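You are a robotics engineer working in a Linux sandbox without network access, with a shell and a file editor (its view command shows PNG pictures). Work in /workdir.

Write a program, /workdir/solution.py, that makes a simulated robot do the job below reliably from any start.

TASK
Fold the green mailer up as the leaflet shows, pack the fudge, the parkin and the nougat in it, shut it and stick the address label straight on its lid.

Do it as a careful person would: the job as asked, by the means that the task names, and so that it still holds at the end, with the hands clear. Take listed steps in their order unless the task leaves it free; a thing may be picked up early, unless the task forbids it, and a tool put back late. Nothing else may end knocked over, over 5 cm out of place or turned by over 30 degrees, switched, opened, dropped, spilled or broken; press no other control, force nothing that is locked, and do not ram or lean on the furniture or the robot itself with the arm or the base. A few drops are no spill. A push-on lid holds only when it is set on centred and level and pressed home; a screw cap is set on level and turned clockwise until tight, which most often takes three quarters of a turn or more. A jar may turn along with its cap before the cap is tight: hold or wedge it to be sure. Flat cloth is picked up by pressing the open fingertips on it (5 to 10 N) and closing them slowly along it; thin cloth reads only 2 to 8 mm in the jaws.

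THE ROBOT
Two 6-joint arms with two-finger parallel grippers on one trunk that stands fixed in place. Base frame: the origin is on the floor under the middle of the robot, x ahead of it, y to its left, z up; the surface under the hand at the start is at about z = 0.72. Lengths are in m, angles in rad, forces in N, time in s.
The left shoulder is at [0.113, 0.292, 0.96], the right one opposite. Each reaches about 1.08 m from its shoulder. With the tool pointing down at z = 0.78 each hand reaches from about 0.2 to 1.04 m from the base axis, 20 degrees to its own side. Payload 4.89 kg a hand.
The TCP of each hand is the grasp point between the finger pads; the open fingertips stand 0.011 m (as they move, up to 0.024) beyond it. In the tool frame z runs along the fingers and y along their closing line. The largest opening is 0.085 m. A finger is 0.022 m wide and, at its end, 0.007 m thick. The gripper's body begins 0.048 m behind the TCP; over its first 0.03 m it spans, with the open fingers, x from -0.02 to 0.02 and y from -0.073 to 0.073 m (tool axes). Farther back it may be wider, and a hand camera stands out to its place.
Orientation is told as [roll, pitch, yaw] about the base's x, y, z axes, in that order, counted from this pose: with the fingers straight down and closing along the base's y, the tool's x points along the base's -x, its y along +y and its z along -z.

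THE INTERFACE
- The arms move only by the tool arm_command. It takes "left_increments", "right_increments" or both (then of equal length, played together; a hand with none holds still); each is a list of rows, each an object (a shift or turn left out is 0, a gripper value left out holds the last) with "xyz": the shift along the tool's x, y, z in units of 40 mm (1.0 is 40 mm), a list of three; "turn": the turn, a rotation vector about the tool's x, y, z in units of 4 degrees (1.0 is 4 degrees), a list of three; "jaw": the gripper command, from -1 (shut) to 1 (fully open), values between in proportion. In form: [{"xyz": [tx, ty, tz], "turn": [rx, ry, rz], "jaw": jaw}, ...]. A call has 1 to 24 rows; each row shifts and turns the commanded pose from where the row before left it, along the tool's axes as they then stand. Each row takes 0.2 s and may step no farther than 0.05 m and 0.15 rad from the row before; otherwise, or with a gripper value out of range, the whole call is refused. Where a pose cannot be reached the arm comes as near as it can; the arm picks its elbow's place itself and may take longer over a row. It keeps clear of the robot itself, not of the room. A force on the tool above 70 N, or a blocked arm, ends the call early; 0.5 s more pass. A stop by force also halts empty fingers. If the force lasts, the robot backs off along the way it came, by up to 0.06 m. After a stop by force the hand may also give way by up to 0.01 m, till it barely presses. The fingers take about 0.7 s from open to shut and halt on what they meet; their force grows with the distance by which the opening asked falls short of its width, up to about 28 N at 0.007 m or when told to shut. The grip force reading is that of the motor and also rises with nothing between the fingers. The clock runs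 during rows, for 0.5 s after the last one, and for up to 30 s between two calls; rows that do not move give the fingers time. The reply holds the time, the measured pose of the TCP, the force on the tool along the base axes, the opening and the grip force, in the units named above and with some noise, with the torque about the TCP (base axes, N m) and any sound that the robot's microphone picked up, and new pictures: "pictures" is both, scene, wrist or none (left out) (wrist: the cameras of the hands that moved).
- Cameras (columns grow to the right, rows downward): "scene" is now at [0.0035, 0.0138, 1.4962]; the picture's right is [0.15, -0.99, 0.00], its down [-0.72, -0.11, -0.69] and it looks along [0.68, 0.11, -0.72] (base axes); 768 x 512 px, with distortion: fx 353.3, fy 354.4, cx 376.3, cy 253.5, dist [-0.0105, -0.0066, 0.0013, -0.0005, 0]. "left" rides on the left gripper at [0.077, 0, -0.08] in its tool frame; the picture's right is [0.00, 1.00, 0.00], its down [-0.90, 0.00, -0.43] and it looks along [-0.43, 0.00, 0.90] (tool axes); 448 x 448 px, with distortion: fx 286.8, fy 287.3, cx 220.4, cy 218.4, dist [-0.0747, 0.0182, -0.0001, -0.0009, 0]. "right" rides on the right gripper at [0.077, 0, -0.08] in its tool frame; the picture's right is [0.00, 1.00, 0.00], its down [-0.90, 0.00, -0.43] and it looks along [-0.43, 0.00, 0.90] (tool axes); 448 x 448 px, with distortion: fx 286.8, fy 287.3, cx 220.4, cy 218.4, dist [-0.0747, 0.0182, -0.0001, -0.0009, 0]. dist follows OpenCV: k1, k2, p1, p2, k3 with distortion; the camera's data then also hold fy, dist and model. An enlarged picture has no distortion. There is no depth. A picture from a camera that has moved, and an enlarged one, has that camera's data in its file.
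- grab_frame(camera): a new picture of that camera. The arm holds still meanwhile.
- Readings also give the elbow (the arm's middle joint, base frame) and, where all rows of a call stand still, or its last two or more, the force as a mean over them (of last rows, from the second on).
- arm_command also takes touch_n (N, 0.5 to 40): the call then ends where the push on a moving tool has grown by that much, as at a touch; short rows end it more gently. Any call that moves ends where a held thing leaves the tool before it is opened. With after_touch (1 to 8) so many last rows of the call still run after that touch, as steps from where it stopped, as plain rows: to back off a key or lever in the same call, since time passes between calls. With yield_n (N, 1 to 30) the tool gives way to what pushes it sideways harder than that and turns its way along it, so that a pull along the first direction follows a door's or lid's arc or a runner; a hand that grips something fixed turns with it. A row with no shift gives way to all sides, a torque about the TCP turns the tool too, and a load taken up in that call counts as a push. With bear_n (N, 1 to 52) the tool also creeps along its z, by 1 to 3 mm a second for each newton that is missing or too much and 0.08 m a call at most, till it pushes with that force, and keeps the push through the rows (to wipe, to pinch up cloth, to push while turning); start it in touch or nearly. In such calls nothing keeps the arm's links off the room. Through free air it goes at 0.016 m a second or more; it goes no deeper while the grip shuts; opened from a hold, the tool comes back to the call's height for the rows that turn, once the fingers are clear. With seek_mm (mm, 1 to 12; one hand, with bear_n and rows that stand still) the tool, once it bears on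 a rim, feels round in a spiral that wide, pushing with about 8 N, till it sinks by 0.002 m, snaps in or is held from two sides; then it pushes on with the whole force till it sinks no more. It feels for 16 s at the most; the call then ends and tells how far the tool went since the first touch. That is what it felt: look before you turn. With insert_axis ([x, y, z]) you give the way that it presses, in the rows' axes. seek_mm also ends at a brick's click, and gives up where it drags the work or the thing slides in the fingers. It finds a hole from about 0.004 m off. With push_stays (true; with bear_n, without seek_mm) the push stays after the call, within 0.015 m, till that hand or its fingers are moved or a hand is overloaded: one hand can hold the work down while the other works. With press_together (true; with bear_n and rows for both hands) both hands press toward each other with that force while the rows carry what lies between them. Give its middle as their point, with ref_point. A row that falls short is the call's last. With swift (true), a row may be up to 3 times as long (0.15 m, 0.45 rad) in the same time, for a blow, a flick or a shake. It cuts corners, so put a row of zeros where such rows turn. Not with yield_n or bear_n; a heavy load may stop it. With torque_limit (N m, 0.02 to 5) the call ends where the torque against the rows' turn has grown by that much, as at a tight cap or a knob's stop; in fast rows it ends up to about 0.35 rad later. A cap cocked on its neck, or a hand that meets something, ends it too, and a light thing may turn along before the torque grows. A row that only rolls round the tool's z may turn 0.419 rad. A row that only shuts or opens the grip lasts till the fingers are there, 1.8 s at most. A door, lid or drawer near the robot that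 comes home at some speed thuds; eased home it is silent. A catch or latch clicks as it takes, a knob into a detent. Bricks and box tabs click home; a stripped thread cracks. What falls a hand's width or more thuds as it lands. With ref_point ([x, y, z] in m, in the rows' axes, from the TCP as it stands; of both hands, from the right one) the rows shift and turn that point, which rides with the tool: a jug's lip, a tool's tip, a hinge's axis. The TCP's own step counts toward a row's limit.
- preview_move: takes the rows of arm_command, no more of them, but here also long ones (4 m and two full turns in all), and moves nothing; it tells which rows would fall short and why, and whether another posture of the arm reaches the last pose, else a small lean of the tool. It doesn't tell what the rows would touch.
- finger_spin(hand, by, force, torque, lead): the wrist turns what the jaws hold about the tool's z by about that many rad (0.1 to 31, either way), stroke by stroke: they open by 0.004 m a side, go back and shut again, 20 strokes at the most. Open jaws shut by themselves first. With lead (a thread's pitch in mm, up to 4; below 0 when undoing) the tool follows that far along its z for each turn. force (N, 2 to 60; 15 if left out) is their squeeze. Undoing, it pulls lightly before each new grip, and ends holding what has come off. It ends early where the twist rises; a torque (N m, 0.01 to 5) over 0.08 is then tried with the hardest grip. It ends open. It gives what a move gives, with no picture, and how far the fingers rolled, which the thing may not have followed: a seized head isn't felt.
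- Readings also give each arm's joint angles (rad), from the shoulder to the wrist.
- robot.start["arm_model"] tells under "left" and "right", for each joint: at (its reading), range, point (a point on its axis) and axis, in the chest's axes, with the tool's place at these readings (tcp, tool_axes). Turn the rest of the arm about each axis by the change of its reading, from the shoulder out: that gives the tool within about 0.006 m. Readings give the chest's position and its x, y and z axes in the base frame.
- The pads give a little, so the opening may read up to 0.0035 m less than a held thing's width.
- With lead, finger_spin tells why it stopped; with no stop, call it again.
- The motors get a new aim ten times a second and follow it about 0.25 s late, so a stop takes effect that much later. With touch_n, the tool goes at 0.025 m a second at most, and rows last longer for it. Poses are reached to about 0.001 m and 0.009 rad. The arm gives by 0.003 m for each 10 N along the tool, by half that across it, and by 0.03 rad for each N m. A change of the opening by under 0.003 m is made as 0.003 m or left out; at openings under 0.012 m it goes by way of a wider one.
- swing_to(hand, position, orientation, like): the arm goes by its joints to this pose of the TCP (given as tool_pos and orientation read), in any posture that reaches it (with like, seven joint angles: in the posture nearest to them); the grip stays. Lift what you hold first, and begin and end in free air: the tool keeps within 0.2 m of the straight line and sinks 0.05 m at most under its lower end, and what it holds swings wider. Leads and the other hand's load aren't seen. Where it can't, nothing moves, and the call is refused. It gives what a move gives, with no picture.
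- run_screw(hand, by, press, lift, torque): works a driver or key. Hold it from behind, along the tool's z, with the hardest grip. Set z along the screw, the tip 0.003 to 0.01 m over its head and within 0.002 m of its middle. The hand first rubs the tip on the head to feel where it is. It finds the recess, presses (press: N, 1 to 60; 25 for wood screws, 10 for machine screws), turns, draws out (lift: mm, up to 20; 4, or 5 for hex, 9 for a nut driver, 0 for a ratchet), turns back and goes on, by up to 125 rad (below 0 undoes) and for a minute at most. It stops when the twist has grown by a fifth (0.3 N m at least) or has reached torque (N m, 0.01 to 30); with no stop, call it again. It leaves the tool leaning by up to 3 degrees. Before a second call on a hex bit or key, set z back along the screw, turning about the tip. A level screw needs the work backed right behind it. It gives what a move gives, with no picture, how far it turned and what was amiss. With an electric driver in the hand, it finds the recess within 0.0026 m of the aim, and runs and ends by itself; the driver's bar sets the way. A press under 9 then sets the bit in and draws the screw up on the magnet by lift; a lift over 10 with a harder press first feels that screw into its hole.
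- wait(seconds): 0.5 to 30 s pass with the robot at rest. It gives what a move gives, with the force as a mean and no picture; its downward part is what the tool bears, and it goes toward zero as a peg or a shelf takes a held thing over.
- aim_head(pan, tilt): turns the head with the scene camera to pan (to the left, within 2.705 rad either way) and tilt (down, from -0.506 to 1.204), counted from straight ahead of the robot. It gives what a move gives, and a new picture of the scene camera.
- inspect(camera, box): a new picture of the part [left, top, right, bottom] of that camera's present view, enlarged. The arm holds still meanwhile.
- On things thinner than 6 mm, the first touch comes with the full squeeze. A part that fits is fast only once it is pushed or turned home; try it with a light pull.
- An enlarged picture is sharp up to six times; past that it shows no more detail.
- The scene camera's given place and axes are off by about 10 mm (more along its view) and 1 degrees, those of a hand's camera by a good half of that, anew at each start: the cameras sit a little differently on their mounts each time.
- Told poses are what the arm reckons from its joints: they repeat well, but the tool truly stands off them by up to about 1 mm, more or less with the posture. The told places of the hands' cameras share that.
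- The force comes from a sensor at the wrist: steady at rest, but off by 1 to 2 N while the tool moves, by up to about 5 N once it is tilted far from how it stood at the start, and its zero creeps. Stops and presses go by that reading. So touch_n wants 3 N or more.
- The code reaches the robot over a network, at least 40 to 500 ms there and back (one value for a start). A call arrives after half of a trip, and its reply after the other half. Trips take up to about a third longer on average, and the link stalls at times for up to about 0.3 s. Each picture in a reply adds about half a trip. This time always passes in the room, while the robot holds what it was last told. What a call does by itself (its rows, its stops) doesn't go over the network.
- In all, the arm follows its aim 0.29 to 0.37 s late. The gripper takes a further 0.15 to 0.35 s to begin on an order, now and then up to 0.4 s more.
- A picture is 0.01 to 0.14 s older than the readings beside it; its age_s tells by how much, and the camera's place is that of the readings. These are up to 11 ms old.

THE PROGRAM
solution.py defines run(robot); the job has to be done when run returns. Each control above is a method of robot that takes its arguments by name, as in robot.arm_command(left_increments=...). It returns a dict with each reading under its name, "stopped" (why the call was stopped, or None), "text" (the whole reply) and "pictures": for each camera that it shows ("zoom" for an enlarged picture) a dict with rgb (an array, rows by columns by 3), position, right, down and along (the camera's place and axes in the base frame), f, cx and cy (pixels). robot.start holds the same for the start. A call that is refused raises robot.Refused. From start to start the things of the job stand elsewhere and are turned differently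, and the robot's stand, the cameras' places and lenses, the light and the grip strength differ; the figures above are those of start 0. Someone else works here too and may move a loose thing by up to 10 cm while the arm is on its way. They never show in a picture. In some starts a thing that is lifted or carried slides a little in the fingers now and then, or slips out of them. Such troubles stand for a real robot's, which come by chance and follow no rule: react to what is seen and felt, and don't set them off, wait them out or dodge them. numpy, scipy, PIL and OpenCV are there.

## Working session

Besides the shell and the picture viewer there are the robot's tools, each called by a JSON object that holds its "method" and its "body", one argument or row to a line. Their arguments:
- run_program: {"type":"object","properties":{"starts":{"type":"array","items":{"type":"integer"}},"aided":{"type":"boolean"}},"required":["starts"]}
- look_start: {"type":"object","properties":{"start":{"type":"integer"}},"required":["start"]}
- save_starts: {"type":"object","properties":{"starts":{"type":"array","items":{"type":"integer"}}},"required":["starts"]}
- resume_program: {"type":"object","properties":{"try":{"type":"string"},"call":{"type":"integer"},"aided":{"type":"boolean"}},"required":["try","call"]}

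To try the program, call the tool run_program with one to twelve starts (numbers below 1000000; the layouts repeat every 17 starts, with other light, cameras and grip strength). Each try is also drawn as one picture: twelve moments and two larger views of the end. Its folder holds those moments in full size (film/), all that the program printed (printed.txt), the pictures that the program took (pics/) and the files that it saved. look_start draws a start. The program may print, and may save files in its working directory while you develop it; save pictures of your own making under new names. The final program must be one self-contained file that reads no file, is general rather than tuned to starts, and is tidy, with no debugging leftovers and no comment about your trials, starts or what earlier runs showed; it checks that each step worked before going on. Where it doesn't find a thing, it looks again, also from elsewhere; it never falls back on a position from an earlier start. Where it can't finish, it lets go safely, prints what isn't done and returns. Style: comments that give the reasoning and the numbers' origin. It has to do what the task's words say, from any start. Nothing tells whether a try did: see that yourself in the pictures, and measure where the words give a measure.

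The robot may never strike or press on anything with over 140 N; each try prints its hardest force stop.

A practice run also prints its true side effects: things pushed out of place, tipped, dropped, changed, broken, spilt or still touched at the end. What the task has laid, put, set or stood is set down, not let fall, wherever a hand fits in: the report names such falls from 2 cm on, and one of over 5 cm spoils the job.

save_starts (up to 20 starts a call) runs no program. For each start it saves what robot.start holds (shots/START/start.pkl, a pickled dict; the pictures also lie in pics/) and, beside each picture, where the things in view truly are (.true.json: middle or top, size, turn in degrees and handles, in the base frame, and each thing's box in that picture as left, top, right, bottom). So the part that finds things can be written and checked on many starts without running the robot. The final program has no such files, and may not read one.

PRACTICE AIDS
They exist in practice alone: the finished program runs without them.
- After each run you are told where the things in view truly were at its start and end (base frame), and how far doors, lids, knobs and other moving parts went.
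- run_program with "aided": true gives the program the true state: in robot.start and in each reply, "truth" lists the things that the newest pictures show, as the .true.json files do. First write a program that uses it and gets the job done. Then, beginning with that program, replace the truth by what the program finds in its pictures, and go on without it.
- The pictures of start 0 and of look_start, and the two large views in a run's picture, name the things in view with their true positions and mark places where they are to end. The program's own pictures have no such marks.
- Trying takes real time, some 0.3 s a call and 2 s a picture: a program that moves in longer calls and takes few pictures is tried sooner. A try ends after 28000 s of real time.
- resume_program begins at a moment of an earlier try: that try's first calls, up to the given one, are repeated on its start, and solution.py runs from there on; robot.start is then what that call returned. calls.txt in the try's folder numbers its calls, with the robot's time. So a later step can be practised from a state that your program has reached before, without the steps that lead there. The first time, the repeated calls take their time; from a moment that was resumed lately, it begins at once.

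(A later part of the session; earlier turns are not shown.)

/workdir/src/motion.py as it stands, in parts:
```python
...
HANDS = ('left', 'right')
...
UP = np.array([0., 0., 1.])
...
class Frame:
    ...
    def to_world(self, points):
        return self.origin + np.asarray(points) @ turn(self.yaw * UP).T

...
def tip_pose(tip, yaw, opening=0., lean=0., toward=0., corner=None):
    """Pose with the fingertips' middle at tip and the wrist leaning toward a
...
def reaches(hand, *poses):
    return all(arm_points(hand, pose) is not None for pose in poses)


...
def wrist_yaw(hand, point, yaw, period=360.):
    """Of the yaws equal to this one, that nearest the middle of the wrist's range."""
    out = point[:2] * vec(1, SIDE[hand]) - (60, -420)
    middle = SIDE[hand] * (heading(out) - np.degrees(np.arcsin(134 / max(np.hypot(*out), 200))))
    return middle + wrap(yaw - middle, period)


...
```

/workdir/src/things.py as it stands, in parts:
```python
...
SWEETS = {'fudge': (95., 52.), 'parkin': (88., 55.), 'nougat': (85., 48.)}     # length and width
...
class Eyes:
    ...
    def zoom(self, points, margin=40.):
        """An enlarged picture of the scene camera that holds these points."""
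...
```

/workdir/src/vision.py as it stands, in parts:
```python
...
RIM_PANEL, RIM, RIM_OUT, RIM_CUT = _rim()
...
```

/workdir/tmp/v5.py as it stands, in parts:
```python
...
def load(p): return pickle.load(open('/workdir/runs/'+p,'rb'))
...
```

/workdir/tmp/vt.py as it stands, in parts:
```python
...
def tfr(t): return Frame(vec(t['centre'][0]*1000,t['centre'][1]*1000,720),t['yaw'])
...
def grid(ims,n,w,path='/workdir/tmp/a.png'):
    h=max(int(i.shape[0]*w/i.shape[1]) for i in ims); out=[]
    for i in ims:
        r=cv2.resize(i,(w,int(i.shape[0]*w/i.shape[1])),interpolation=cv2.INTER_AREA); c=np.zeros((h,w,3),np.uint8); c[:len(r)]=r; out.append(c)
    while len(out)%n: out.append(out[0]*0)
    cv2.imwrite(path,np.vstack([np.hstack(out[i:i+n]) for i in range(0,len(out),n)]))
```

View /workdir/tmp/a.png

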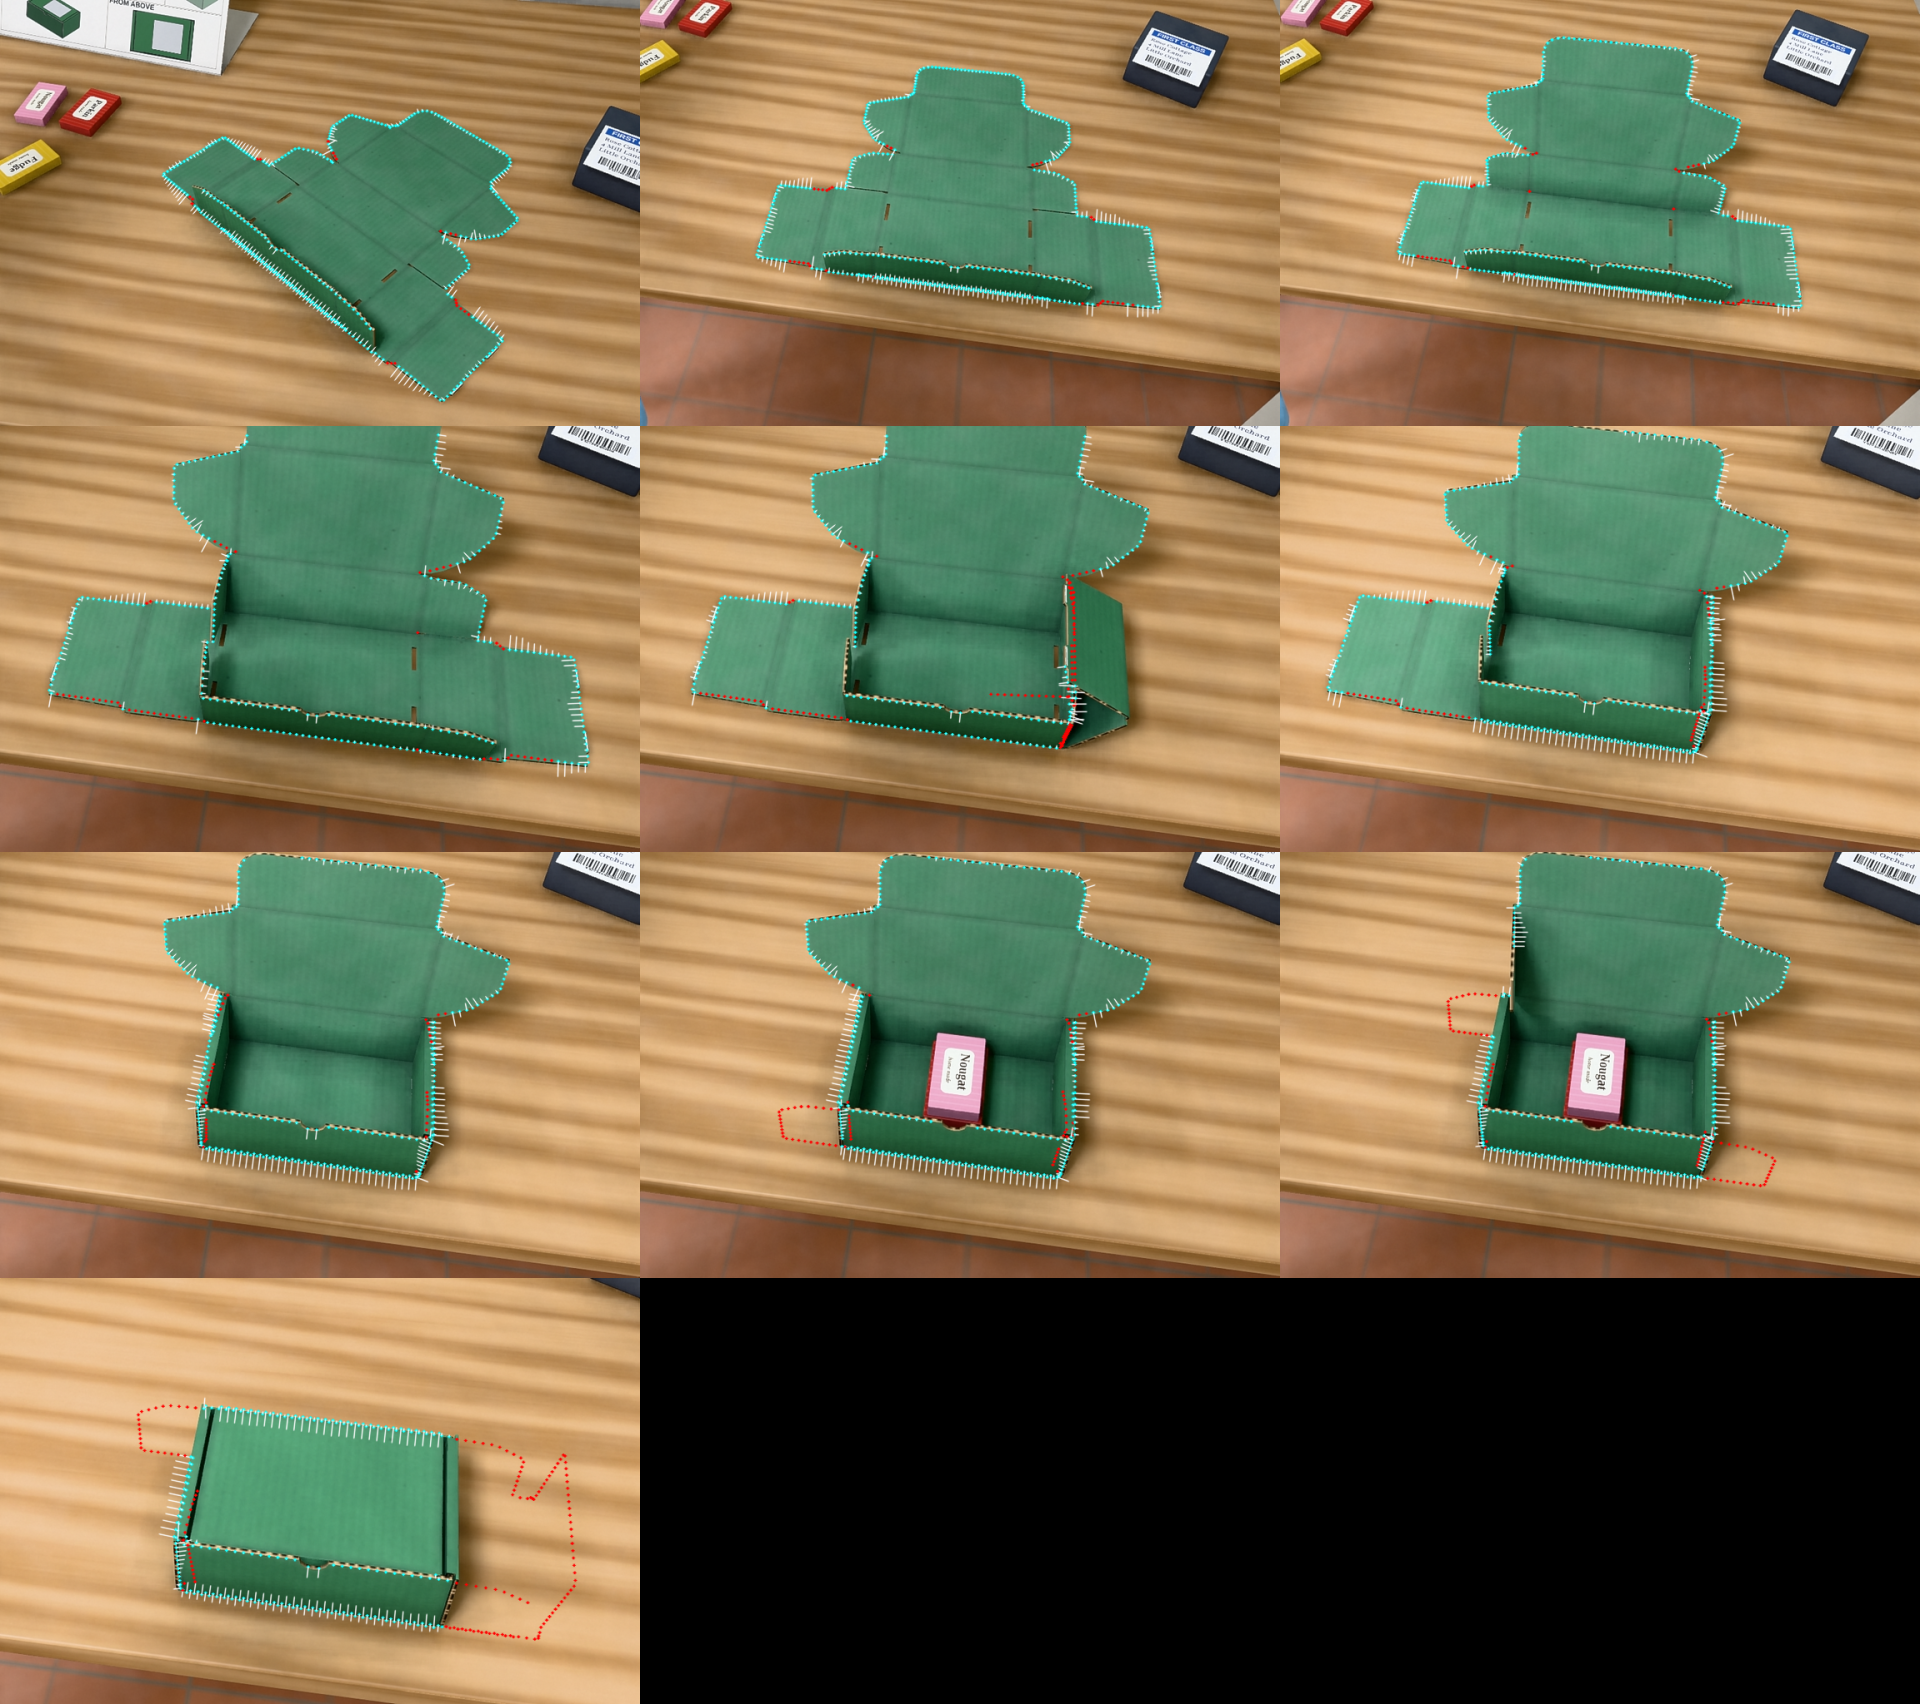

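```bash
cd /workdir && cat tmp/fake.py; cat > tmp/p1.py <<'E'
from vt import *
for s in range(17):
    T={t['name']:t for t in json.load(open(f'/workdir/shots/{s}/pics/000_scene.true.json'))['things']}
    b=tfr(T['green mailer']); o=f'{s:2d} box {b.origin[:2].round()} {b.yaw:4.0f} '
    things={}
    for n in SWEETS:
        if n in T: things[n]=tfr(T[n]).to_world(np.array([(x*SWEETS[n][0]/2,y*SWEETS[n][1]/2,0) for x in np.linspace(-1,1,9) for y in np.linspace(-1,1,9)]))
    if 'address label' in T: things['feeder']=tfr(T['address label']).to_world(np.array([(x*60,y*70+26,0) for x in np.linspace(-1,1,9) for y in np.linspace(-1,1,9)]))
    edge=b.to_world([(x,-137,0) for x in range(-45,46,5)]); rim=b.to_world(RIM[RIM_CUT])
    o+=' edge:'+' '.join(f'{n[:2]}={np.linalg.norm(p[:,None]-edge,axis=2).min():.0f}' for n,p in things.items())
    o+=' rim:'+' '.join(f'{n[:2]}={np.linalg.norm(p[:,None]-rim,axis=2).min():.0f}' for n,p in things.items())
    o+=' reach:'
    for n in SWEETS:
        if n in T:
            f=tfr(T[n]); o+=f' {n[0]}({f.origin[0]:.0f},{f.origin[1]:.0f})'+''.join(h[0] if reaches(h,*[tip_pose(f.origin+z*UP,wrist_yaw(h,f.origin,f.yaw,180),70) for z in (3,120)]) else '-' for h in HANDS)
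    if 'address label' in T: L=tfr(T['address label']); o+=f' L({L.origin[0]:.0f},{L.origin[1]:.0f},{L.yaw:.0f})'
    print(o)
E
cd tmp; python3 p1.py
```

```text
from clear import *
import solution,pickle
class FakeArms:
    """records poses instead of moving"""
    def __init__(s): s.aim=dict(PARK); s.path=[]; s.reading={'left_finger_force':0,'right_finger_force':0}
    def go(s,h,*p,**k): s.path+=[(h,q) for q in p]; s.aim[h]=p[-1]
    def travel(s,t,z): [s.go(h,p) for h,p in t.items()]
    def call(s,*a,**k): pass
    def jaws(s,h,o): s.go(h,s.aim[h].jaws(o))
solution.rep=lambda *a,**k:None
def job(x=478,y=0):
    j=Job.__new__(Job); j.arms=FakeArms(); j.box=Frame(vec(x,y,720),-90); j.folds={'front':83,'back':80}; j.height=850; return j
 0 box [650.  95.] -128  edge:fu=333 pa=356 no=423 fe=469 rim:fu=154 pa=146 no=223 fe=83 reach: f(744,534)l- p(876,477)l- n(885,560)l- L(806,-307,-115)
 1 box [591. 230.]  142  edge:fu=216 pa=261 no=58 fe=525 rim:fu=159 pa=252 no=51 fe=240 reach: f(977,325)-- p(944,507)l- n(790,374)l- L(805,-281,-122)
 2 box [684.  34.]   61  edge:fu=428 pa=348 no=238 fe=161 rim:fu=89 pa=68 no=35 fe=119 reach: f(587,421)l- p(748,395)l- n(901,270)l- L(837,-301,-115)
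 3 box [637. 134.]  127  edge:fu=138 pa=58 no=246 fe=472 rim:fu=72 pa=42 no=203 fe=160 reach: f(734,418)l- p(857,217)l- n(798,533)l- L(625,-342,-127)
 4 box [669. -73.] -178  edge:fu=101 pa=205 no=128 fe=473 rim:fu=99 pa=70 no=49 fe=16 reach: f(725,219)l- p(956,102)-- n(851,148)l- L(717,-502,-61)
 5 box [ 822. -105.]  100  edge:fu=401 pa=287 no=354 fe=290 rim:fu=73 pa=64 no=73 fe=7 reach: f(540,130)lr p(801,267)l- n(652,203)lr L(763,-472,-52)
 6 box [613.  27.]   59  edge:fu=312 pa=478 no=360 fe=133 rim:fu=43 pa=198 no=139 fe=18 reach: f(707,342)l- p(700,500)l- n(849,387)l- L(631,-260,-119)
 7 box [ 679. -105.]   64  edge:fu=340 pa=396 no=239 fe=186 rim:fu=83 pa=169 no=52 fe=128 reach: f(812,266)l- p(910,312)l- n(912,149)l- L(849,-454,-97)
 8 box [670. -96.]  131  edge:fu=331 pa=162 no=344 fe=327 rim:fu=183 pa=109 no=278 fe=43 reach: f(534,347)lr p(776,218)l- n(712,418)l- L(717,-420,-96)
 9 box [701. 139.]  161  edge:fu=55 pa=224 no=147 fe=505 rim:fu=52 pa=207 no=148 fe=139 reach: f(681,388)l- p(721,535)l- n(832,443)l- L(855,-322,-119)
10 box [ 725. -116.]   -1  edge:fu=274 pa=412 no=618 fe=108 rim:fu=3 pa=39 no=167 fe=108 reach: f(934,23)-- p(958,163)-- n(903,399)l- L(729,-435,-129)
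11 box [473.  53.] -151  edge:fu=145 pa=337 no=290 fe=597 rim:fu=78 pa=74 no=128 fe=132 reach: f(538,366)l- p(814,197)l- n(702,399)l- L(745,-392,-62)
12 box [620. -34.]  139  edge:fu=90 pa=133 no=315 fe=357 rim:fu=20 pa=124 no=303 fe=77 reach: f(616,228)lr p(744,270)l- n(824,430)l- L(697,-416,-61)
13 box [633.  70.] -147  edge:fu=236 pa=122 no=317 fe=448 rim:fu=196 pa=22 no=132 fe=3 reach: f(658,487)l- p(715,327)l- n(909,397)l- L(862,-232,-118)
14 box [601. 121.] -104  edge:fu=107 pa=320 no=341 fe=422 rim:fu=9 pa=27 no=114 fe=148 reach: f(533,346)lr p(830,299)l- n(699,517)l- L(639,-348,-90)
15 box [652. -33.]  -13  edge:fu=467 pa=603 no=498 fe=79 rim:fu=84 pa=145 no=33 fe=55 reach: f(522,362)l- p(638,496)l- n(715,370)l- L(645,-332,-70)
16 box [534. 113.]  -15  edge:fu=495 pa=475 no=619 fe=143 rim:fu=48 pa=70 no=154 fe=124 reach: f(486,531)l- p(789,434)l- n(784,570)l- L(589,-242,-123)
```

```bash
cd /workdir && ls runs/023_start0 runs/019_start0; for r in 019 023 025 031 032 033 034 046; do echo "#### $r"; f=$(ls runs/${r}_start0/*.py 2>/dev/null | head -1); [ -n "$f" ] && sed -n '/^def run(robot)/,$p' $f; done
```

```text
runs/019_start0:
calls.txt
film
film.png
log.txt
pics
printed.txt
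snaps
solution.py

runs/023_start0:
calls.txt
film
film.png
log.txt
pics
printed.txt
snaps
solution.py
#### 019
def run(robot):
    j=Job(robot); g=j.arms; b=j.box=Frame(vec(650,95,720),-128.); b.origin=b.at(-1,2)
    hand,along,yaw='left',28,-38; g.pressing.add('right'); g.aim['right']=g.aim['right'].shifted(-22*UP)
    f=front_flap(b)
    g.go(hand,*f.sweep(along,yaw,steps(5,143,6))); g.call('wait',seconds=8); rep(g,b,'push',hand)
    g.go(hand,*f.bend(along,yaw,steps(143,70,12),15),f.bend(along,yaw,[70],15)[0].shifted(30*f.out)); rep(g,b,f'  rest',hand)
    g.let_up(OTHER[hand]); rep(g,b,'up',OTHER[hand])
    j.park(); look(g,b,'front',400)
    j.box=tbox(g); j.carry(Frame(vec(520,0,720),-90)); b=j.box; look(g,b,'square',400)
    b=j.box=tbox(g)
    spot=b.at(-158,-22,CARD)
    j.pin('left',tip_pose(spot,wrist_yaw('left',spot,-90),0,35,b.yaw+180,corner=-UP),35); rep(g,b,'pin','left')
    f=back_flap(b); hand='right'; yaw=180; along=45
    j.crack(hand,f,along,yaw,28,4)
    for a0,a1 in((5,50),(50,100),(100,130),(130,143)):
        g.go(hand,*f.sweep(along,yaw,steps(a0,a1,4),30)); rep(g,b,f'push {a1}',hand)
    g.call('wait',seconds=8); rep(g,b,'push',hand)
    g.go(hand,*f.bend(along,yaw,steps(143,70,8),30)); g.go(hand,g.aim[hand].shifted(60*f.out)); rep(g,b,f'  rest',hand)
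    g.let_up('left'); j.height=TABLE+310; j.park(); look(g,b,'back',400)
#### 023
def run(robot):
    j=Job(robot); g=j.arms; g.pressing.add('left'); g.aim['left']=g.aim['left'].shifted(-14*UP); b=j.box=Frame(vec(478,1,720),-90.)
    g.aim['right']=replace(g.aim['right'],opening=0)
    zoom(g,b.at(0,130),230)
    f=back_flap(b); hand='right'; yaw=180; along=10
    a=j.pry(hand,f,along,yaw,3)
    for a0,a1 in((a,a),(a,15),(15,22),(22,30),(30,50),(50,70),(70,100),(100,130),(130,143)):
        g.go(hand,*f.sweep(along,yaw,steps(a0,a1,3),30),swing=3 if a1==a else 8); rep(g,b,f'push {a1}',hand)
    g.call('wait',seconds=8); rep(g,b,'push',hand)
    g.go(hand,*f.bend(along,yaw,steps(143,70,8),30)); g.go(hand,g.aim[hand].shifted(50*f.out),tip_pose(b.at(320,170,130),90)); rep(g,b,f'  rest',hand)
    g.let_up('left'); j.park(); look(g,b,'back',400)
#### 025
def run(robot):
    j=Job(robot); g=j.arms; b=j.box=tbox(g); j.folds={'front':83,'back':80}
    for h in HANDS: g.aim[h]=replace(g.aim[h],opening=0)
    for hand in HANDS:
        o=OTHER[hand]; s=SIDE[o]
        zoom(g,b.at(SIDE[hand]*170,0,30),130)
        j.pin(o,tip_pose(b.at(45*s,-2,CARD),90*s,0,8,-90*s),25); rep(g,b,'pin',o)
        j.fold_ear(hand,'front'); j.fold_ear(hand,'back')
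        if hand=='left': g.let_up(o); j.park(); look(g,b,'ears',300)
    j.fold_side('right')
    g.let_up('left'); j.park(); look(g,b,'side',300)
#### 031
def run(robot):
    j,g,b=resume(robot,{'left':12})
    zoom(g,b.at(120,0,30),130)
    j.fold_side('right',True)
    j.park(); look(g,b,'side',300); j.pin_base('right')
    zoom(g,b.at(-120,0,30),130)
    j.fold_side('left',False)
    j.park(); look(g,b,'sides',300)
#### 032
def run(robot):
    j,g,b=resume(robot,front=88,back=88)
    g.call('grab_frame',camera='scene')
    T=dict(truth(g)); log(list(T))
    h='left'
    for name,under,c,yw in (('fudge',0,(744,534),142),('parkin',2,(876,477),165),('nougat',4,(885,560),175)):
        w={'fudge':52,'parkin':55,'nougat':48}[name]
        s=Frame(vec(*c,720),yw)
        yaw=wrist_yaw(h,s.origin,s.yaw,180)
        grip=tip_pose(s.origin+3*UP-6*level(yaw),yaw,w).jaws(80)
        g.travel({h:grip.shifted(120*UP)},TABLE+150)
        p=g.call('grab_frame',camera=h)['pictures'][h]; snap(g,name,p)
        g.go(h,grip)
        for o in (w+6,w+3,w,w-3) if under else (w+6,0):
            g.jaws(h,o); log(name,o,g.opening(h),g.reading[h+'_finger_force'])
        up=g.aim[h].shifted(100*UP)
        g.go(h,up); log(name,'up',g.opening(h),g.reading[h+'_finger_force'],g.force(h))
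        p=g.call('grab_frame',camera=h)['pictures'][h]; snap(g,name+'_held',p)
        k=['fudge','parkin','nougat'].index(name)
        put=replace(tip_pose(b.at(0,-2,CARD+3+16*k),b.yaw+90,w),opening=g.aim[h].opening)
        via=put.shifted(b.way(-160,-40)).at_height(TABLE+110)
        g.go(h,via,put.shifted(b.way(0,-12)).at_height(TABLE+110),put.at_height(TABLE+90),put.shifted(6*UP))
        rep(g,b,'over',h)
        log(g.feel(h,-10*UP,3,1)); rep(g,b,'down',h)
        g.jaws(h,w+10)
        g.go(h,g.aim[h].at_height(TABLE+90),g.aim[h].shifted(b.way(0,-12)).at_height(TABLE+110),replace(via,opening=w+10))
    j.park(); look(g,b,'packed',300)
#### 033
def run(robot):
    j,g,b=resume(robot,front=89,back=89)
    j.height=TABLE+150
    j.pin_wall('right'); rep(g,b,'pin','right')
    j.fold_wing('left',165)
    g.let_up('right'); j.park(); look(g,b,'wing',300)
    j.pin_wall('left'); rep(g,b,'pin','left')
    j.fold_wing('right',165)
    zoom(g,b.at(0,0,120),250)
    j.crease_tuck('right')
    zoom(g,b.at(0,0,120),250)
#### 034
def run(robot):
    j,g,b=resume(robot,{'left':8.4},front=89,back=89)
    j.height=TABLE+150
    j.shut('right')
    g.let_up('left'); j.park(); look(g,b,'shut',250)
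    g.call('wait',seconds=20); look(g,b,'shut2',250)
#### 046
def run(robot):
    j=Job(robot); g=j.arms; b=j.box=Frame(vec(480,5,720),-91.); j.folds=dict(front=89,back=91)
    for h in HANDS: g.aim[h]=replace(g.aim[h],opening=0)
    j.height=TABLE+200; h='right'; D=32
    T=Frame(b.at(18+36,0,75),b.yaw)
    for z in (50,40,30,20,10,5,2,0):
        g.insist(h,tile(h,T,D,15).shifted(z*UP),step=5); rep(g,b,f'z {z}',h); zoom(g,b.at(0,0,80),110); lrep(g,'')
    hand(g,h,'laid')
    p=tip_pose(b.at(10,18,75),-90,0,20,90)
    log(arm_gap(p,g.aim[h]))
    j.pin('left',p,6); rep(g,b,'pin','left'); zoom(g,b.at(0,0,80),110); lrep(g,'')
    g.jaws(h,12); rep(g,b,'open',h); zoom(g,b.at(0,0,80),110); lrep(g,'')
    g.insist(h,tile(h,T,D,55,12),step=5); rep(g,b,'out',h); zoom(g,b.at(0,0,80),110); lrep(g,'')
    g.let_up('left'); j.park(); look(g,b,'label',130); lrep(g,'')
    log(truth(g)['address label'])
```

```bash
cd /workdir && cut -c1-200 runs/023_start0/log.txt | head -40; echo; cut -c1-230 runs/031_start0/log.txt | sed -E "s/ (l|r)(be|fe)=[0-9-]+//g" | head -90
```

```text
[7 120s] edge |r tip=[-11.3 343.2 1. ] e=[ 0. -0. -0.2] F=[0.1 1.9 0.9] o=56.4 fw=83 lfe=-1 lwt=1 box=[ 1. -0. 2.],-90.0,0
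[8 121s] preload |r tip=[-11.3 342.9 1. ] e=[ 0. 2.6 -0.1] F=[0.5 7.1 0.5] o=55.9 fw=83 lfe=-1 lwt=1 box=[ 1. -0. 2.],-90.0,0
[9 124s] lifted |r tip=[-12.5 341.8 12.8] e=[ 0.4 2.4 -0.2] F=[0.1 7.2 0.5] o=55.9 fw=83 lfe=-1 lwt=1 l=4 tf=1 box=[ 1. -0. 2.],-90.0,0
[10 126s] handed |r tip=[ -9.8 341. 11.8] e=[ 0.5 1.7 -0.5] F=[1.4 6.1 0.7] o=56.4 fw=83 lfe=-1 lwt=1 l=4 tf=1 box=[ 1. -0. 2.],-90.0,0
[11 128s] push 6.524978844143799 |r tip=[ -9.3 337.5 9. ] e=[ 0.8 2.3 -0.3] F=[2.8 6. 0.9] o=55.7 fw=83 lfe=-1 lwt=1 l=4 tf=1 box=[ 1. -0. 2.],-90.0,0
[12 130s] push 15 |r tip=[ -9.2 329.6 47.7] e=[ 0.7 0.9 -0.6] F=[1.1 2.7 0. ] o=55.9 fw=83 lfe=-1 lwt=1 l=8 tf=3 box=[ 1. -0. 2.],-90.0,0
[13 132s] push 22 |r tip=[ -9.6 318.4 79.4] e=[ 0.4 0.4 -0.5] F=[ 0.5 1.5 -0.8] o=55.9 fw=83 lfe=-1 lwt=1 l=11 tf=4 box=[ 1. -0. 2.],-90.0,0
[14 134s] push 30 |r tip=[ -9.4 302. 113.2] e=[ 0.6 0.5 -1. ] F=[ 0.2 1.5 -0.2] o=55.9 fw=83 lfe=-1 lwt=1 l=13 tf=4 box=[ 1. -0. 2.],-90.0,0
[15 136s] push 50 |r tip=[ -9.7 242.5 187.2] e=[ 0.3 0.4 -0.4] F=[0.3 1.8 0. ] o=55.9 fw=83 lfe=-1 lwt=1 l=14 tf=5 box=[ 1. -0. 2.],-90.0,0
[16 139s] push 70 |r tip=[ -9.3 161.9 232.7] e=[ 0.7 -0.1 -0.2] F=[-0.6 1.8 0.2] o=56.4 fw=83 lfe=-1 lwt=1 l=12 tf=5 box=[ 1. -0. 2.],-90.0,0
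[17 142s] push 100 |r tip=[ -9.3 31.9 242.5] e=[ 0.7 0.3 -1.1] F=[-1. 1.5 -0.2] o=55.9 fw=83 lfe=-1 lwt=1 l=10 tf=4 box=[ 1. -0. 2.],-90.0,0
[18 145s] push 130 |r tip=[-9.1 15. 69.3] e=[ 0.9 1. -0.2] F=[-0.9 0.8 1.9] o=56.4 bw=129 fw=83 lfe=-1 lwt=1 l=4 box=[ 1. -0. 2.],-90.0,0
[19 148s] push 143 |r tip=[-9.4 1.4 55.6] e=[0.6 2.3 1.5] F=[-0.7 5.7 4.2] o=56.9 bw=139 fw=83 lbe=-5 lfe=-1 lwt=1 l=9 box=[ 1. -0. 2.],-90.0,0
[20 156s] push |r tip=[-8.8 0.3 54.4] e=[1.2 1.3 0.4] F=[-0.4 3.8 2.1] o=56.4 bw=141 fw=83 lbe=-10 lfe=-1 lwt=1 l=7 box=[ 1. -0. 2.],-91.0,0
[22 163s] rest |r tip=[320.9 171.5 129.3] e=[ 0.9 1.4 -0.7] F=[ 0.4 -0.1 -0.5] o=0.0 bw=80 fw=83 lbe=-1 lfe=-1 lwt=1 l=1 box=[ 1. -0. 2.],-91.0,0
[26 169s] back box=[ 1. -0. 2.],-91.0,0

   [4]> stopped in row 6 (right hand): the force on the tool changed by as much as was asked; the commanded pose now lies on the row's line, as far along as the tool got
[5 302s] floor 0.2 |r tip=[278.4 -18.8 0.3] e=[-0.4 -0.1 0. ] F=[ 0. -0.4 0.3] o=55.9 bw=74 fw=78 lwt=1 l=1 box=[0. 0. 1.],-91.0,0
[6 306s] edge |r tip=[268. -18.8 0.5] e=[-0. -0.1 0.2] F=[1.8 0.7 0.1] o=55.9 bw=74 fw=78 lwt=1 l=1 box=[0. 0. 1.],-91.0,0
[7 307s] preload |r tip=[267.5 -18.9 0.3] e=[ 2.4 -0.2 0. ] F=[ 8.7 -0.2 1.7] o=55.9 bw=74 fw=78 lwt=1 l=1 box=[0. 0. 1.],-91.0,0
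[8 310s] lifted |r tip=[265.2 -17.3 12.3] e=[ 1.7 -0.2 0.1] F=[ 6.9 -0.6 0.8] o=55.9 bw=74 fw=78 lwt=1 l=1 riw=6 row=2 rwt=6 box=[0. 0. 1.],-91.0,0
[9 312s] handed |r tip=[264.9 -19.8 11.7] e=[ 1.5 -0.2 0.3] F=[8.8 0.3 1.3] o=55.7 bw=74 fw=78 lwt=1 l=1 riw=8 rwt=8 box=[0. 0. 1.],-91.0,0
side at [479.03194851   1.83032872 720.        ]
[12 321s] side raised |r tip=[247. -20.4 50.6] e=[ 0.1 -0.3 -0.2] F=[ 1. -0.3 0.4] o=55.9 bw=74 fw=78 lwt=1 l=1 riw=2 row=25 rwt=3 box=[2. 0. 1.],-91.0,0
[15 326s] ears touched |l tip=[-102.6 -0.4 76.7] e=[-0.7 0.6 -0. ] F=[-0.3 0.1 1.7] o=85.2 bw=74 fw=78 lwt=1 l=1 riw=2 row=24 rwt=2 box=[-0. -0. 1.],-91.0,0
[17 337s] drawn |l tip=[-102.1 -1.1 69.6] e=[0. 0.1 4.6] F=[-1.2 -3.2 14.3] o=52.3 bw=88 fw=91 lwt=1 l=-1 riw=2 row=24 rwt=2 box=[-0. -0. 2.],-91.0,0
[18 341s] side 88 |r tip=[120.2 -20. 137.8] e=[0.1 0.1 0. ] F=[ 1. -0.8 0.4] o=55.9 bw=89 fw=92 lwt=1 l=-1 riw=6 row=82 rwt=7 box=[-0. 1. 2.],-91.0,0
[21 350s] straddle |r tip=[ 72.7 -20.2 70.5] e=[ 0.1 -0.2 1.2] F=[ 0.8 -1.4 1.9] o=84.7 bw=89 fw=92 lwt=1 l=-1 riw=12 row=90 rwt=68 box=[-0. 1. 1.],-91.0,0
   [22]> stopped in row 1 (left hand): the held thing left the tool; the commanded pose is now the measured one
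[22 351s] eased |l tip=[-102.3 -1.3 70.6] e=[0. 0. 0.] F=[-0.7 -1.2 2.2] o=50.9 bw=87 fw=92 lwt=1 l=-1 riw=12 row=90 rwt=68 box=[-0. 1. 1.],-91.0,0
[23 353s] roll 79 f=7.4 |r tip=[ 72.3 -20. 57.8] e=[1. 0. 4.7] F=[ 1.8 -3.8 13.6] o=82.3 bw=87 fw=92 lwt=1 l=-1 riw=25 row=90 rwt=68 box=[-0. 1. 1.],-91.0,0
[24 355s] roll 72 f=1.1 |r tip=[ 72.5 -20.7 38.3] e=[-0.4 -0.7 -0.2] F=[ 0.4 -0.2 1.4] o=72.5 bw=86 fw=90 lwt=1 l=-1 riw=24 row=90 rwt=90 box=[-0. 1. 1.],-91.0,0
[25 357s] roll 60 f=1.0 |r tip=[ 76.2 -21.2 28.7] e=[-0.3 -1.2 -0. ] F=[-1.1 0.6 2.1] o=59.5 bw=86 fw=90 lwt=1 l=-1 riw=31 row=89 rwt=98 box=[-1. 1. 1.],-91.0,0
[26 359s] roll 46 f=0.7 |r tip=[ 82.2 -20.7 22.8] e=[ 0.1 -0.8 0.4] F=[-0.5 -0.5 1.6] o=46.1 bw=86 fw=90 lwt=1 l=-1 riw=48 row=89 rwt=98 box=[-3. 1. 1.],-91.0,0
[27 360s] roll 31 f=0.9 |r tip=[ 89.4 -20.4 16.3] e=[ 0. -0.5 0.7] F=[-0.5 0.2 1.9] o=31.7 bw=86 fw=90 lwt=1 l=-1 riw=62 row=89 rwt=98 box=[-1. 1. 1.],-91.0,0
[28 362s] roll 21 f=14.0 |r tip=[ 93.1 -21. 15.4] e=[-1.2 -1. 2.6] F=[-2.2 -2. 8.8] o=24.7 bw=85 fw=89 lwt=1 l=-1 riw=77 row=89 rwt=88 box=[1. 1. 1.],-91.0,0
[29 364s] squeeze f=27.9 |r tip=[ 98.9 -21.3 15. ] e=[-0.5 -1.3 1.6] F=[-1.7 -0.5 6.2] o=9.1 bw=84 fw=89 lwt=1 l=-1 riw=108 row=90 rwt=72 box=[-1. -0. 1.],-91.0,0
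   [30]> heard: click, click
[30 366s] down f=27.9 |r tip=[ 99.2 -21.4 13.9] e=[-0.3 -1.4 10.5] F=[ 2.8 -6. 30.4] o=9.1 bw=84 fw=89 lwt=1 l=-1 riw=100 row=90 rwt=80 box=[-1. -0. 1.],-91.0,0
[31 367s] down f=28.1 |r tip=[ 99. -20.7 11.3] e=[-0.5 -0.8 10.9] F=[ 3.2 -5.7 30.3] o=9.1 bw=87 fw=89 lwt=1 l=-1 riw=98 row=90 rwt=82 box=[-1. -0. 1.],-91.0,0
[32 369s] down f=27.9 |r tip=[ 99. -20.4 8.6] e=[-0.5 -0.5 11.2] F=[ 3.7 -6.1 30.4] o=9.1 bw=87 fw=89 lwt=1 l=-1 riw=97 row=90 rwt=83 box=[-1. -0. 1.],-91.0,0
[34 372s] open |r tip=[ 94.2 -21.3 12.4] e=[-0.4 -1.2 -0.2] F=[0.5 0.1 0.4] o=21.1 bw=88 fw=90 lwt=1 l=-1 riw=96 row=90 rwt=83 box=[-1. -0. 1.],-91.0,0
[37 376s] up |r tip=[ 71.3 -20.7 51.7] e=[ 0.2 -0.7 -0.2] F=[ 0.2 -0.7 0.3] o=79.2 bw=88 fw=90 lwt=1 l=-1 riw=96 row=90 rwt=83 box=[-3. -0. 1.],-92.0,0
[41 382s] side box=[-3. -0. 1.],-92.0,0
[49 400s] floor 0.4 |l tip=[-279.1 -18.6 0.6] e=[-0.4 0.1 0. ] F=[-0. 0.5 0.6] o=56.4 bw=88 fw=90 lwt=1 riw=96 row=90 rwt=83 box=[-3. -0. 1.],-91.0,0
[50 403s] edge |l tip=[-271.6 -19. 0.8] e=[ 0. -0.3 0.2] F=[-1.5 0.9 0.6] o=56.4 bw=88 fw=90 lwt=1 riw=96 row=90 rwt=83 box=[-3. -0. 1.],-91.0,0
[51 405s] preload |l tip=[-270.8 -18.8 0.5] e=[-2.1 -0.2 0. ] F=[-8.8 0. 0.6] o=55.9 bw=88 fw=90 lwt=1 riw=96 row=90 rwt=83 box=[-3. -0. 1.],-91.0,0
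[52 408s] lifted |l tip=[-268.7 -17.4 13.2] e=[-1.6 -0.3 0.7] F=[-5.3 0.7 0.3] o=56.4 bw=88 fw=90 liw=5 low=3 lwt=6 riw=96 row=90 rwt=83 box=[-3. -0. 1.],-91.0,0
[53 410s] handed |l tip=[-268.5 -19.7 12.3] e=[-1.5 -0.1 0.6] F=[-5.9 0.7 0.7] o=55.9 bw=88 fw=90 liw=8 low=1 lwt=8 riw=96 row=90 rwt=83 box=[-3. -0. 1.],-91.0,0
side at [479.06304251   3.61170277 720.        ]
[56 418s] side 88 |l tip=[-119.8 -20.4 137.9] e=[ 0.2 -0.3 0. ] F=[-0.9 -0.1 -0.1] o=56.4 bw=88 fw=88 liw=7 lwt=7 riw=96 row=90 rwt=83 box=[-1. -0. 1.],-91.0,0
[59 427s] straddle |l tip=[-72.1 -19.9 69.4] e=[0.1 0.1 1. ] F=[-1. 0.4 0.9] o=82.3 liw=10 low=90 lwt=71 riw=96 row=90 rwt=83 box=[-1. 1. 1.],-91.0,0
[60 429s] roll 79 f=0.6 |l tip=[-70.8 -20. 53.2] e=[0.4 0. 1.1] F=[-0.7 -0.2 1.2] o=79.7 liw=10 low=90 lwt=86 riw=96 row=90 rwt=83 box=[-1. 1. 1.],-91.0,0
[61 430s] roll 72 f=0.6 |l tip=[-73.1 -20.4 38.7] e=[-0.2 -0.3 0.3] F=[0.4 0.1 1.8] o=72.0 liw=12 low=90 lwt=100 riw=96 row=90 rwt=83 box=[-1. 1. 1.],-91.0,0
[62 432s] roll 60 f=2.1 |l tip=[-77. -19.8 29.6] e=[-0.3 0.1 1.1] F=[-1.8 0.4 2.6] o=58.8 liw=28 low=90 lwt=100 riw=96 row=90 rwt=83 box=[-1. 1. 1.],-91.0,0
[63 434s] roll 46 f=3.4 |l tip=[-82.7 -20.2 23.7] e=[-0.5 -0.3 1.3] F=[-3.2 1.3 4.1] o=46.3 liw=43 low=90 lwt=100 riw=96 row=90 rwt=83 box=[-1. 1. 1.],-91.0,0
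[64 436s] roll 31 f=3.4 |l tip=[-89.9 -20.3 18. ] e=[-0.7 -0.2 2.3] F=[-4.8 -1.2 6.5] o=32.4 liw=58 low=90 lwt=100 riw=96 row=90 rwt=83 box=[-1. 1. 1.],-91.0,0
[65 438s] roll 21 f=15.6 |l tip=[-93.5 -20.2 15.4] e=[ 0.7 -0.1 2.6] F=[1.9 0.5 7.8] o=25.2 liw=75 low=89 lwt=90 riw=96 row=90 rwt=83 box=[-1. 1. 1.],-91.0,0
[66 440s] squeeze f=16.5 |l tip=[-101.3 -20. 15.4] e=[-1.9 -0. 2. ] F=[-7.3 0.3 6.7] o=9.1 liw=109 low=90 lwt=71 riw=96 row=90 rwt=83 box=[-2. 1. 1.],-91.0,0
   [67]> heard: click, click
[67 442s] down f=21.1 |l tip=[-101.2 -19.5 12.2] e=[-1.7 0.5 8.8] F=[-7.4 -3.4 24.1] o=9.1 liw=100 low=90 lwt=80 riw=96 row=90 rwt=83 box=[-1. 1. 1.],-91.0,0
[68 444s] down f=21.5 |l tip=[-101.4 -19.4 9.3] e=[-1.9 0.5 8.9] F=[-8.9 -2.1 24.4] o=9.1 liw=100 low=90 lwt=80 riw=96 row=90 rwt=83 box=[-1. 1. 1.],-91.0,0
[69 445s] down f=21.3 |l tip=[-101.3 -19. 6.7] e=[-1.8 0.9 9.3] F=[-8.6 -2. 24.5] o=9.1 liw=100 low=90 lwt=80 riw=96 row=90 rwt=83 box=[-1. 1. 1.],-91.0,0
[71 448s] open |l tip=[-95.2 -20.5 12.9] e=[-0.5 -0.4 0.3] F=[-3. -1.1 -0.2] o=20.9 liw=99 low=90 lwt=81 riw=96 row=90 rwt=83 box=[-1. -0. 1.],-91.0,0
[74 453s] up |l tip=[-70.9 -19.8 52.7] e=[0.3 0.2 0.6] F=[-0.6 0.2 -0.5] o=79.7 liw=98 low=90 lwt=81 riw=96 row=90 rwt=83 box=[-1. -0. 1.],-91.0,0
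[78 459s] sides box=[-1. -0. 1.],-91.0,0
```

{"method": "save_starts", "body": {
  "starts": [17,18,19,20,21,22,23,24,25,26,27,28,29,30,31,32,33,34,35,36]
}}

```text
shots/17: start.pkl, pics/000_scene.true.json, pics/000_right.true.json, pics/000_left.true.json
shots/18: start.pkl, pics/000_scene.true.json, pics/000_right.true.json, pics/000_left.true.json
shots/19: start.pkl, pics/000_scene.true.json, pics/000_right.true.json, pics/000_left.true.json
shots/20: start.pkl, pics/000_scene.true.json, pics/000_right.true.json, pics/000_left.true.json
shots/21: start.pkl, pics/000_scene.true.json, pics/000_right.true.json, pics/000_left.true.json
shots/22: start.pkl, pics/000_scene.true.json, pics/000_right.true.json, pics/000_left.true.json
shots/23: start.pkl, pics/000_scene.true.json, pics/000_right.true.json, pics/000_left.true.json
shots/24: start.pkl, pics/000_scene.true.json, pics/000_right.true.json, pics/000_left.true.json
shots/25: start.pkl, pics/000_scene.true.json, pics/000_right.true.json, pics/000_left.true.json
shots/26: start.pkl, pics/000_scene.true.json, pics/000_right.true.json, pics/000_left.true.json
shots/27: start.pkl, pics/000_scene.true.json, pics/000_right.true.json, pics/000_left.true.json
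shots/28: start.pkl, pics/000_scene.true.json, pics/000_right.true.json, pics/000_left.true.json
shots/29: start.pkl, pics/000_scene.true.json, pics/000_right.true.json, pics/000_left.true.json
shots/30: start.pkl, pics/000_scene.true.json, pics/000_right.true.json, pics/000_left.true.json
shots/31: start.pkl, pics/000_scene.true.json, pics/000_right.true.json, pics/000_left.true.json
shots/32: start.pkl, pics/000_scene.true.json, pics/000_right.true.json, pics/000_left.true.json
shots/33: start.pkl, pics/000_scene.true.json, pics/000_right.true.json, pics/000_left.true.json
shots/34: start.pkl, pics/000_scene.true.json, pics/000_right.true.json, pics/000_left.true.json
shots/35: start.pkl, pics/000_scene.true.json, pics/000_right.true.json, pics/000_left.true.json
shots/36: start.pkl, pics/000_scene.true.json, pics/000_right.true.json, pics/000_left.true.json
```

```bash
cd /workdir && cat tmp/v3.py | head -40
```

```text
from vt import *
import solution
ims=[]
for s in range(17):
    st=pickle.load(open(f'/workdir/shots/{s}/start.pkl','rb'))
    T={t['name']:t for t in json.load(open(f'/workdir/shots/{s}/pics/000_scene.true.json'))['things']}
    o=f'{s:2d}'
    for cam in ('scene','left','right'):
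        v=View(st['pictures'][cam],cam,np.zeros(6)); o+=' |'
        for n in list(SWEETS)+['address label']:
            if (cam,n=='address label') in (('left',True),('right',False)): continue
            t0=time.time(); f=find_sweet(v,n) if n in SWEETS else find_label(v)
            if f is None or n not in T: o+=f' {n[0]}:--'; continue
            t=tfr(T[n]); d=f.origin-t.origin; o+=f' {n[0]}:{d[0]:.0f},{d[1]:.0f},{wrap(f.yaw-t.yaw,180 if n in SWEETS else 360):.0f}'
        if cam=='left':
            im=st['pictures'][cam]['rgb'][:,:,::-1]//2
            for n,c in zip(SWEETS,((0,255,255),(0,0,255),(255,0,255))): im[wrapper_mask(v,n)]=c
            ims.append(im)
    print(o)
for f,n in (('032_start0/snaps/003_fudge','fudge'),('032_start0/snaps/014_parkin','parkin'),('032_start0/snaps/027_nougat','nougat'),('035_start0/snaps/004_high',''),('035_start0/snaps/006_front','')):
    s=pickle.load(open(f'../runs/{f}.pkl','rb')); v=View(s['pics'][0],'left',np.zeros(6))
    print(f,find_sweet(v,n) if n else find_label(v),tfr(s['truth'][n or 'address label']))
    if n:
        im=s['pics'][0]['rgb'][:,:,::-1]//2
        for n,c in zip(SWEETS,((0,255,255),(0,0,255),(255,0,255))): im[wrapper_mask(v,n)]=c
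        ims.append(im)
grid(ims,5,300)
```

```bash
cd /workdir && cat > tmp/v6.py <<'E'
from vt import *
ims=[]
for f in ('032_start0/snaps/003_fudge','032_start0/snaps/008_fudge_held','032_start0/snaps/021_parkin_held','032_start0/snaps/034_nougat_held','035_start0/snaps/004_high','035_start0/snaps/006_front'):
    s=pickle.load(open(f'../runs/{f}.pkl','rb')); ims.append(s['pics'][0]['rgb'][:,:,::-1])
import glob
for f in sorted(glob.glob('../runs/045_start0/snaps/*.pkl'))[-3:]+sorted(glob.glob('../runs/046_start0/snaps/*.pkl'))[:1]:
    s=pickle.load(open(f,'rb')); print(f); ims.append(s['pics'][-1]['rgb'][:,:,::-1])
for f in sorted(glob.glob('../runs/046_start0/pics/*zoom.png'))[2:4]: ims.append(cv2.imread(f)); print(f)
grid(ims,4,400)
E
cd tmp; python3 v6.py
```

```text
../runs/045_start0/snaps/010_p.pkl
../runs/045_start0/snaps/012_p.pkl
../runs/045_start0/snaps/016_over.pkl
../runs/046_start0/snaps/018_laid.pkl
../runs/046_start0/pics/375_zoom.png
../runs/046_start0/pics/377_zoom.png
```

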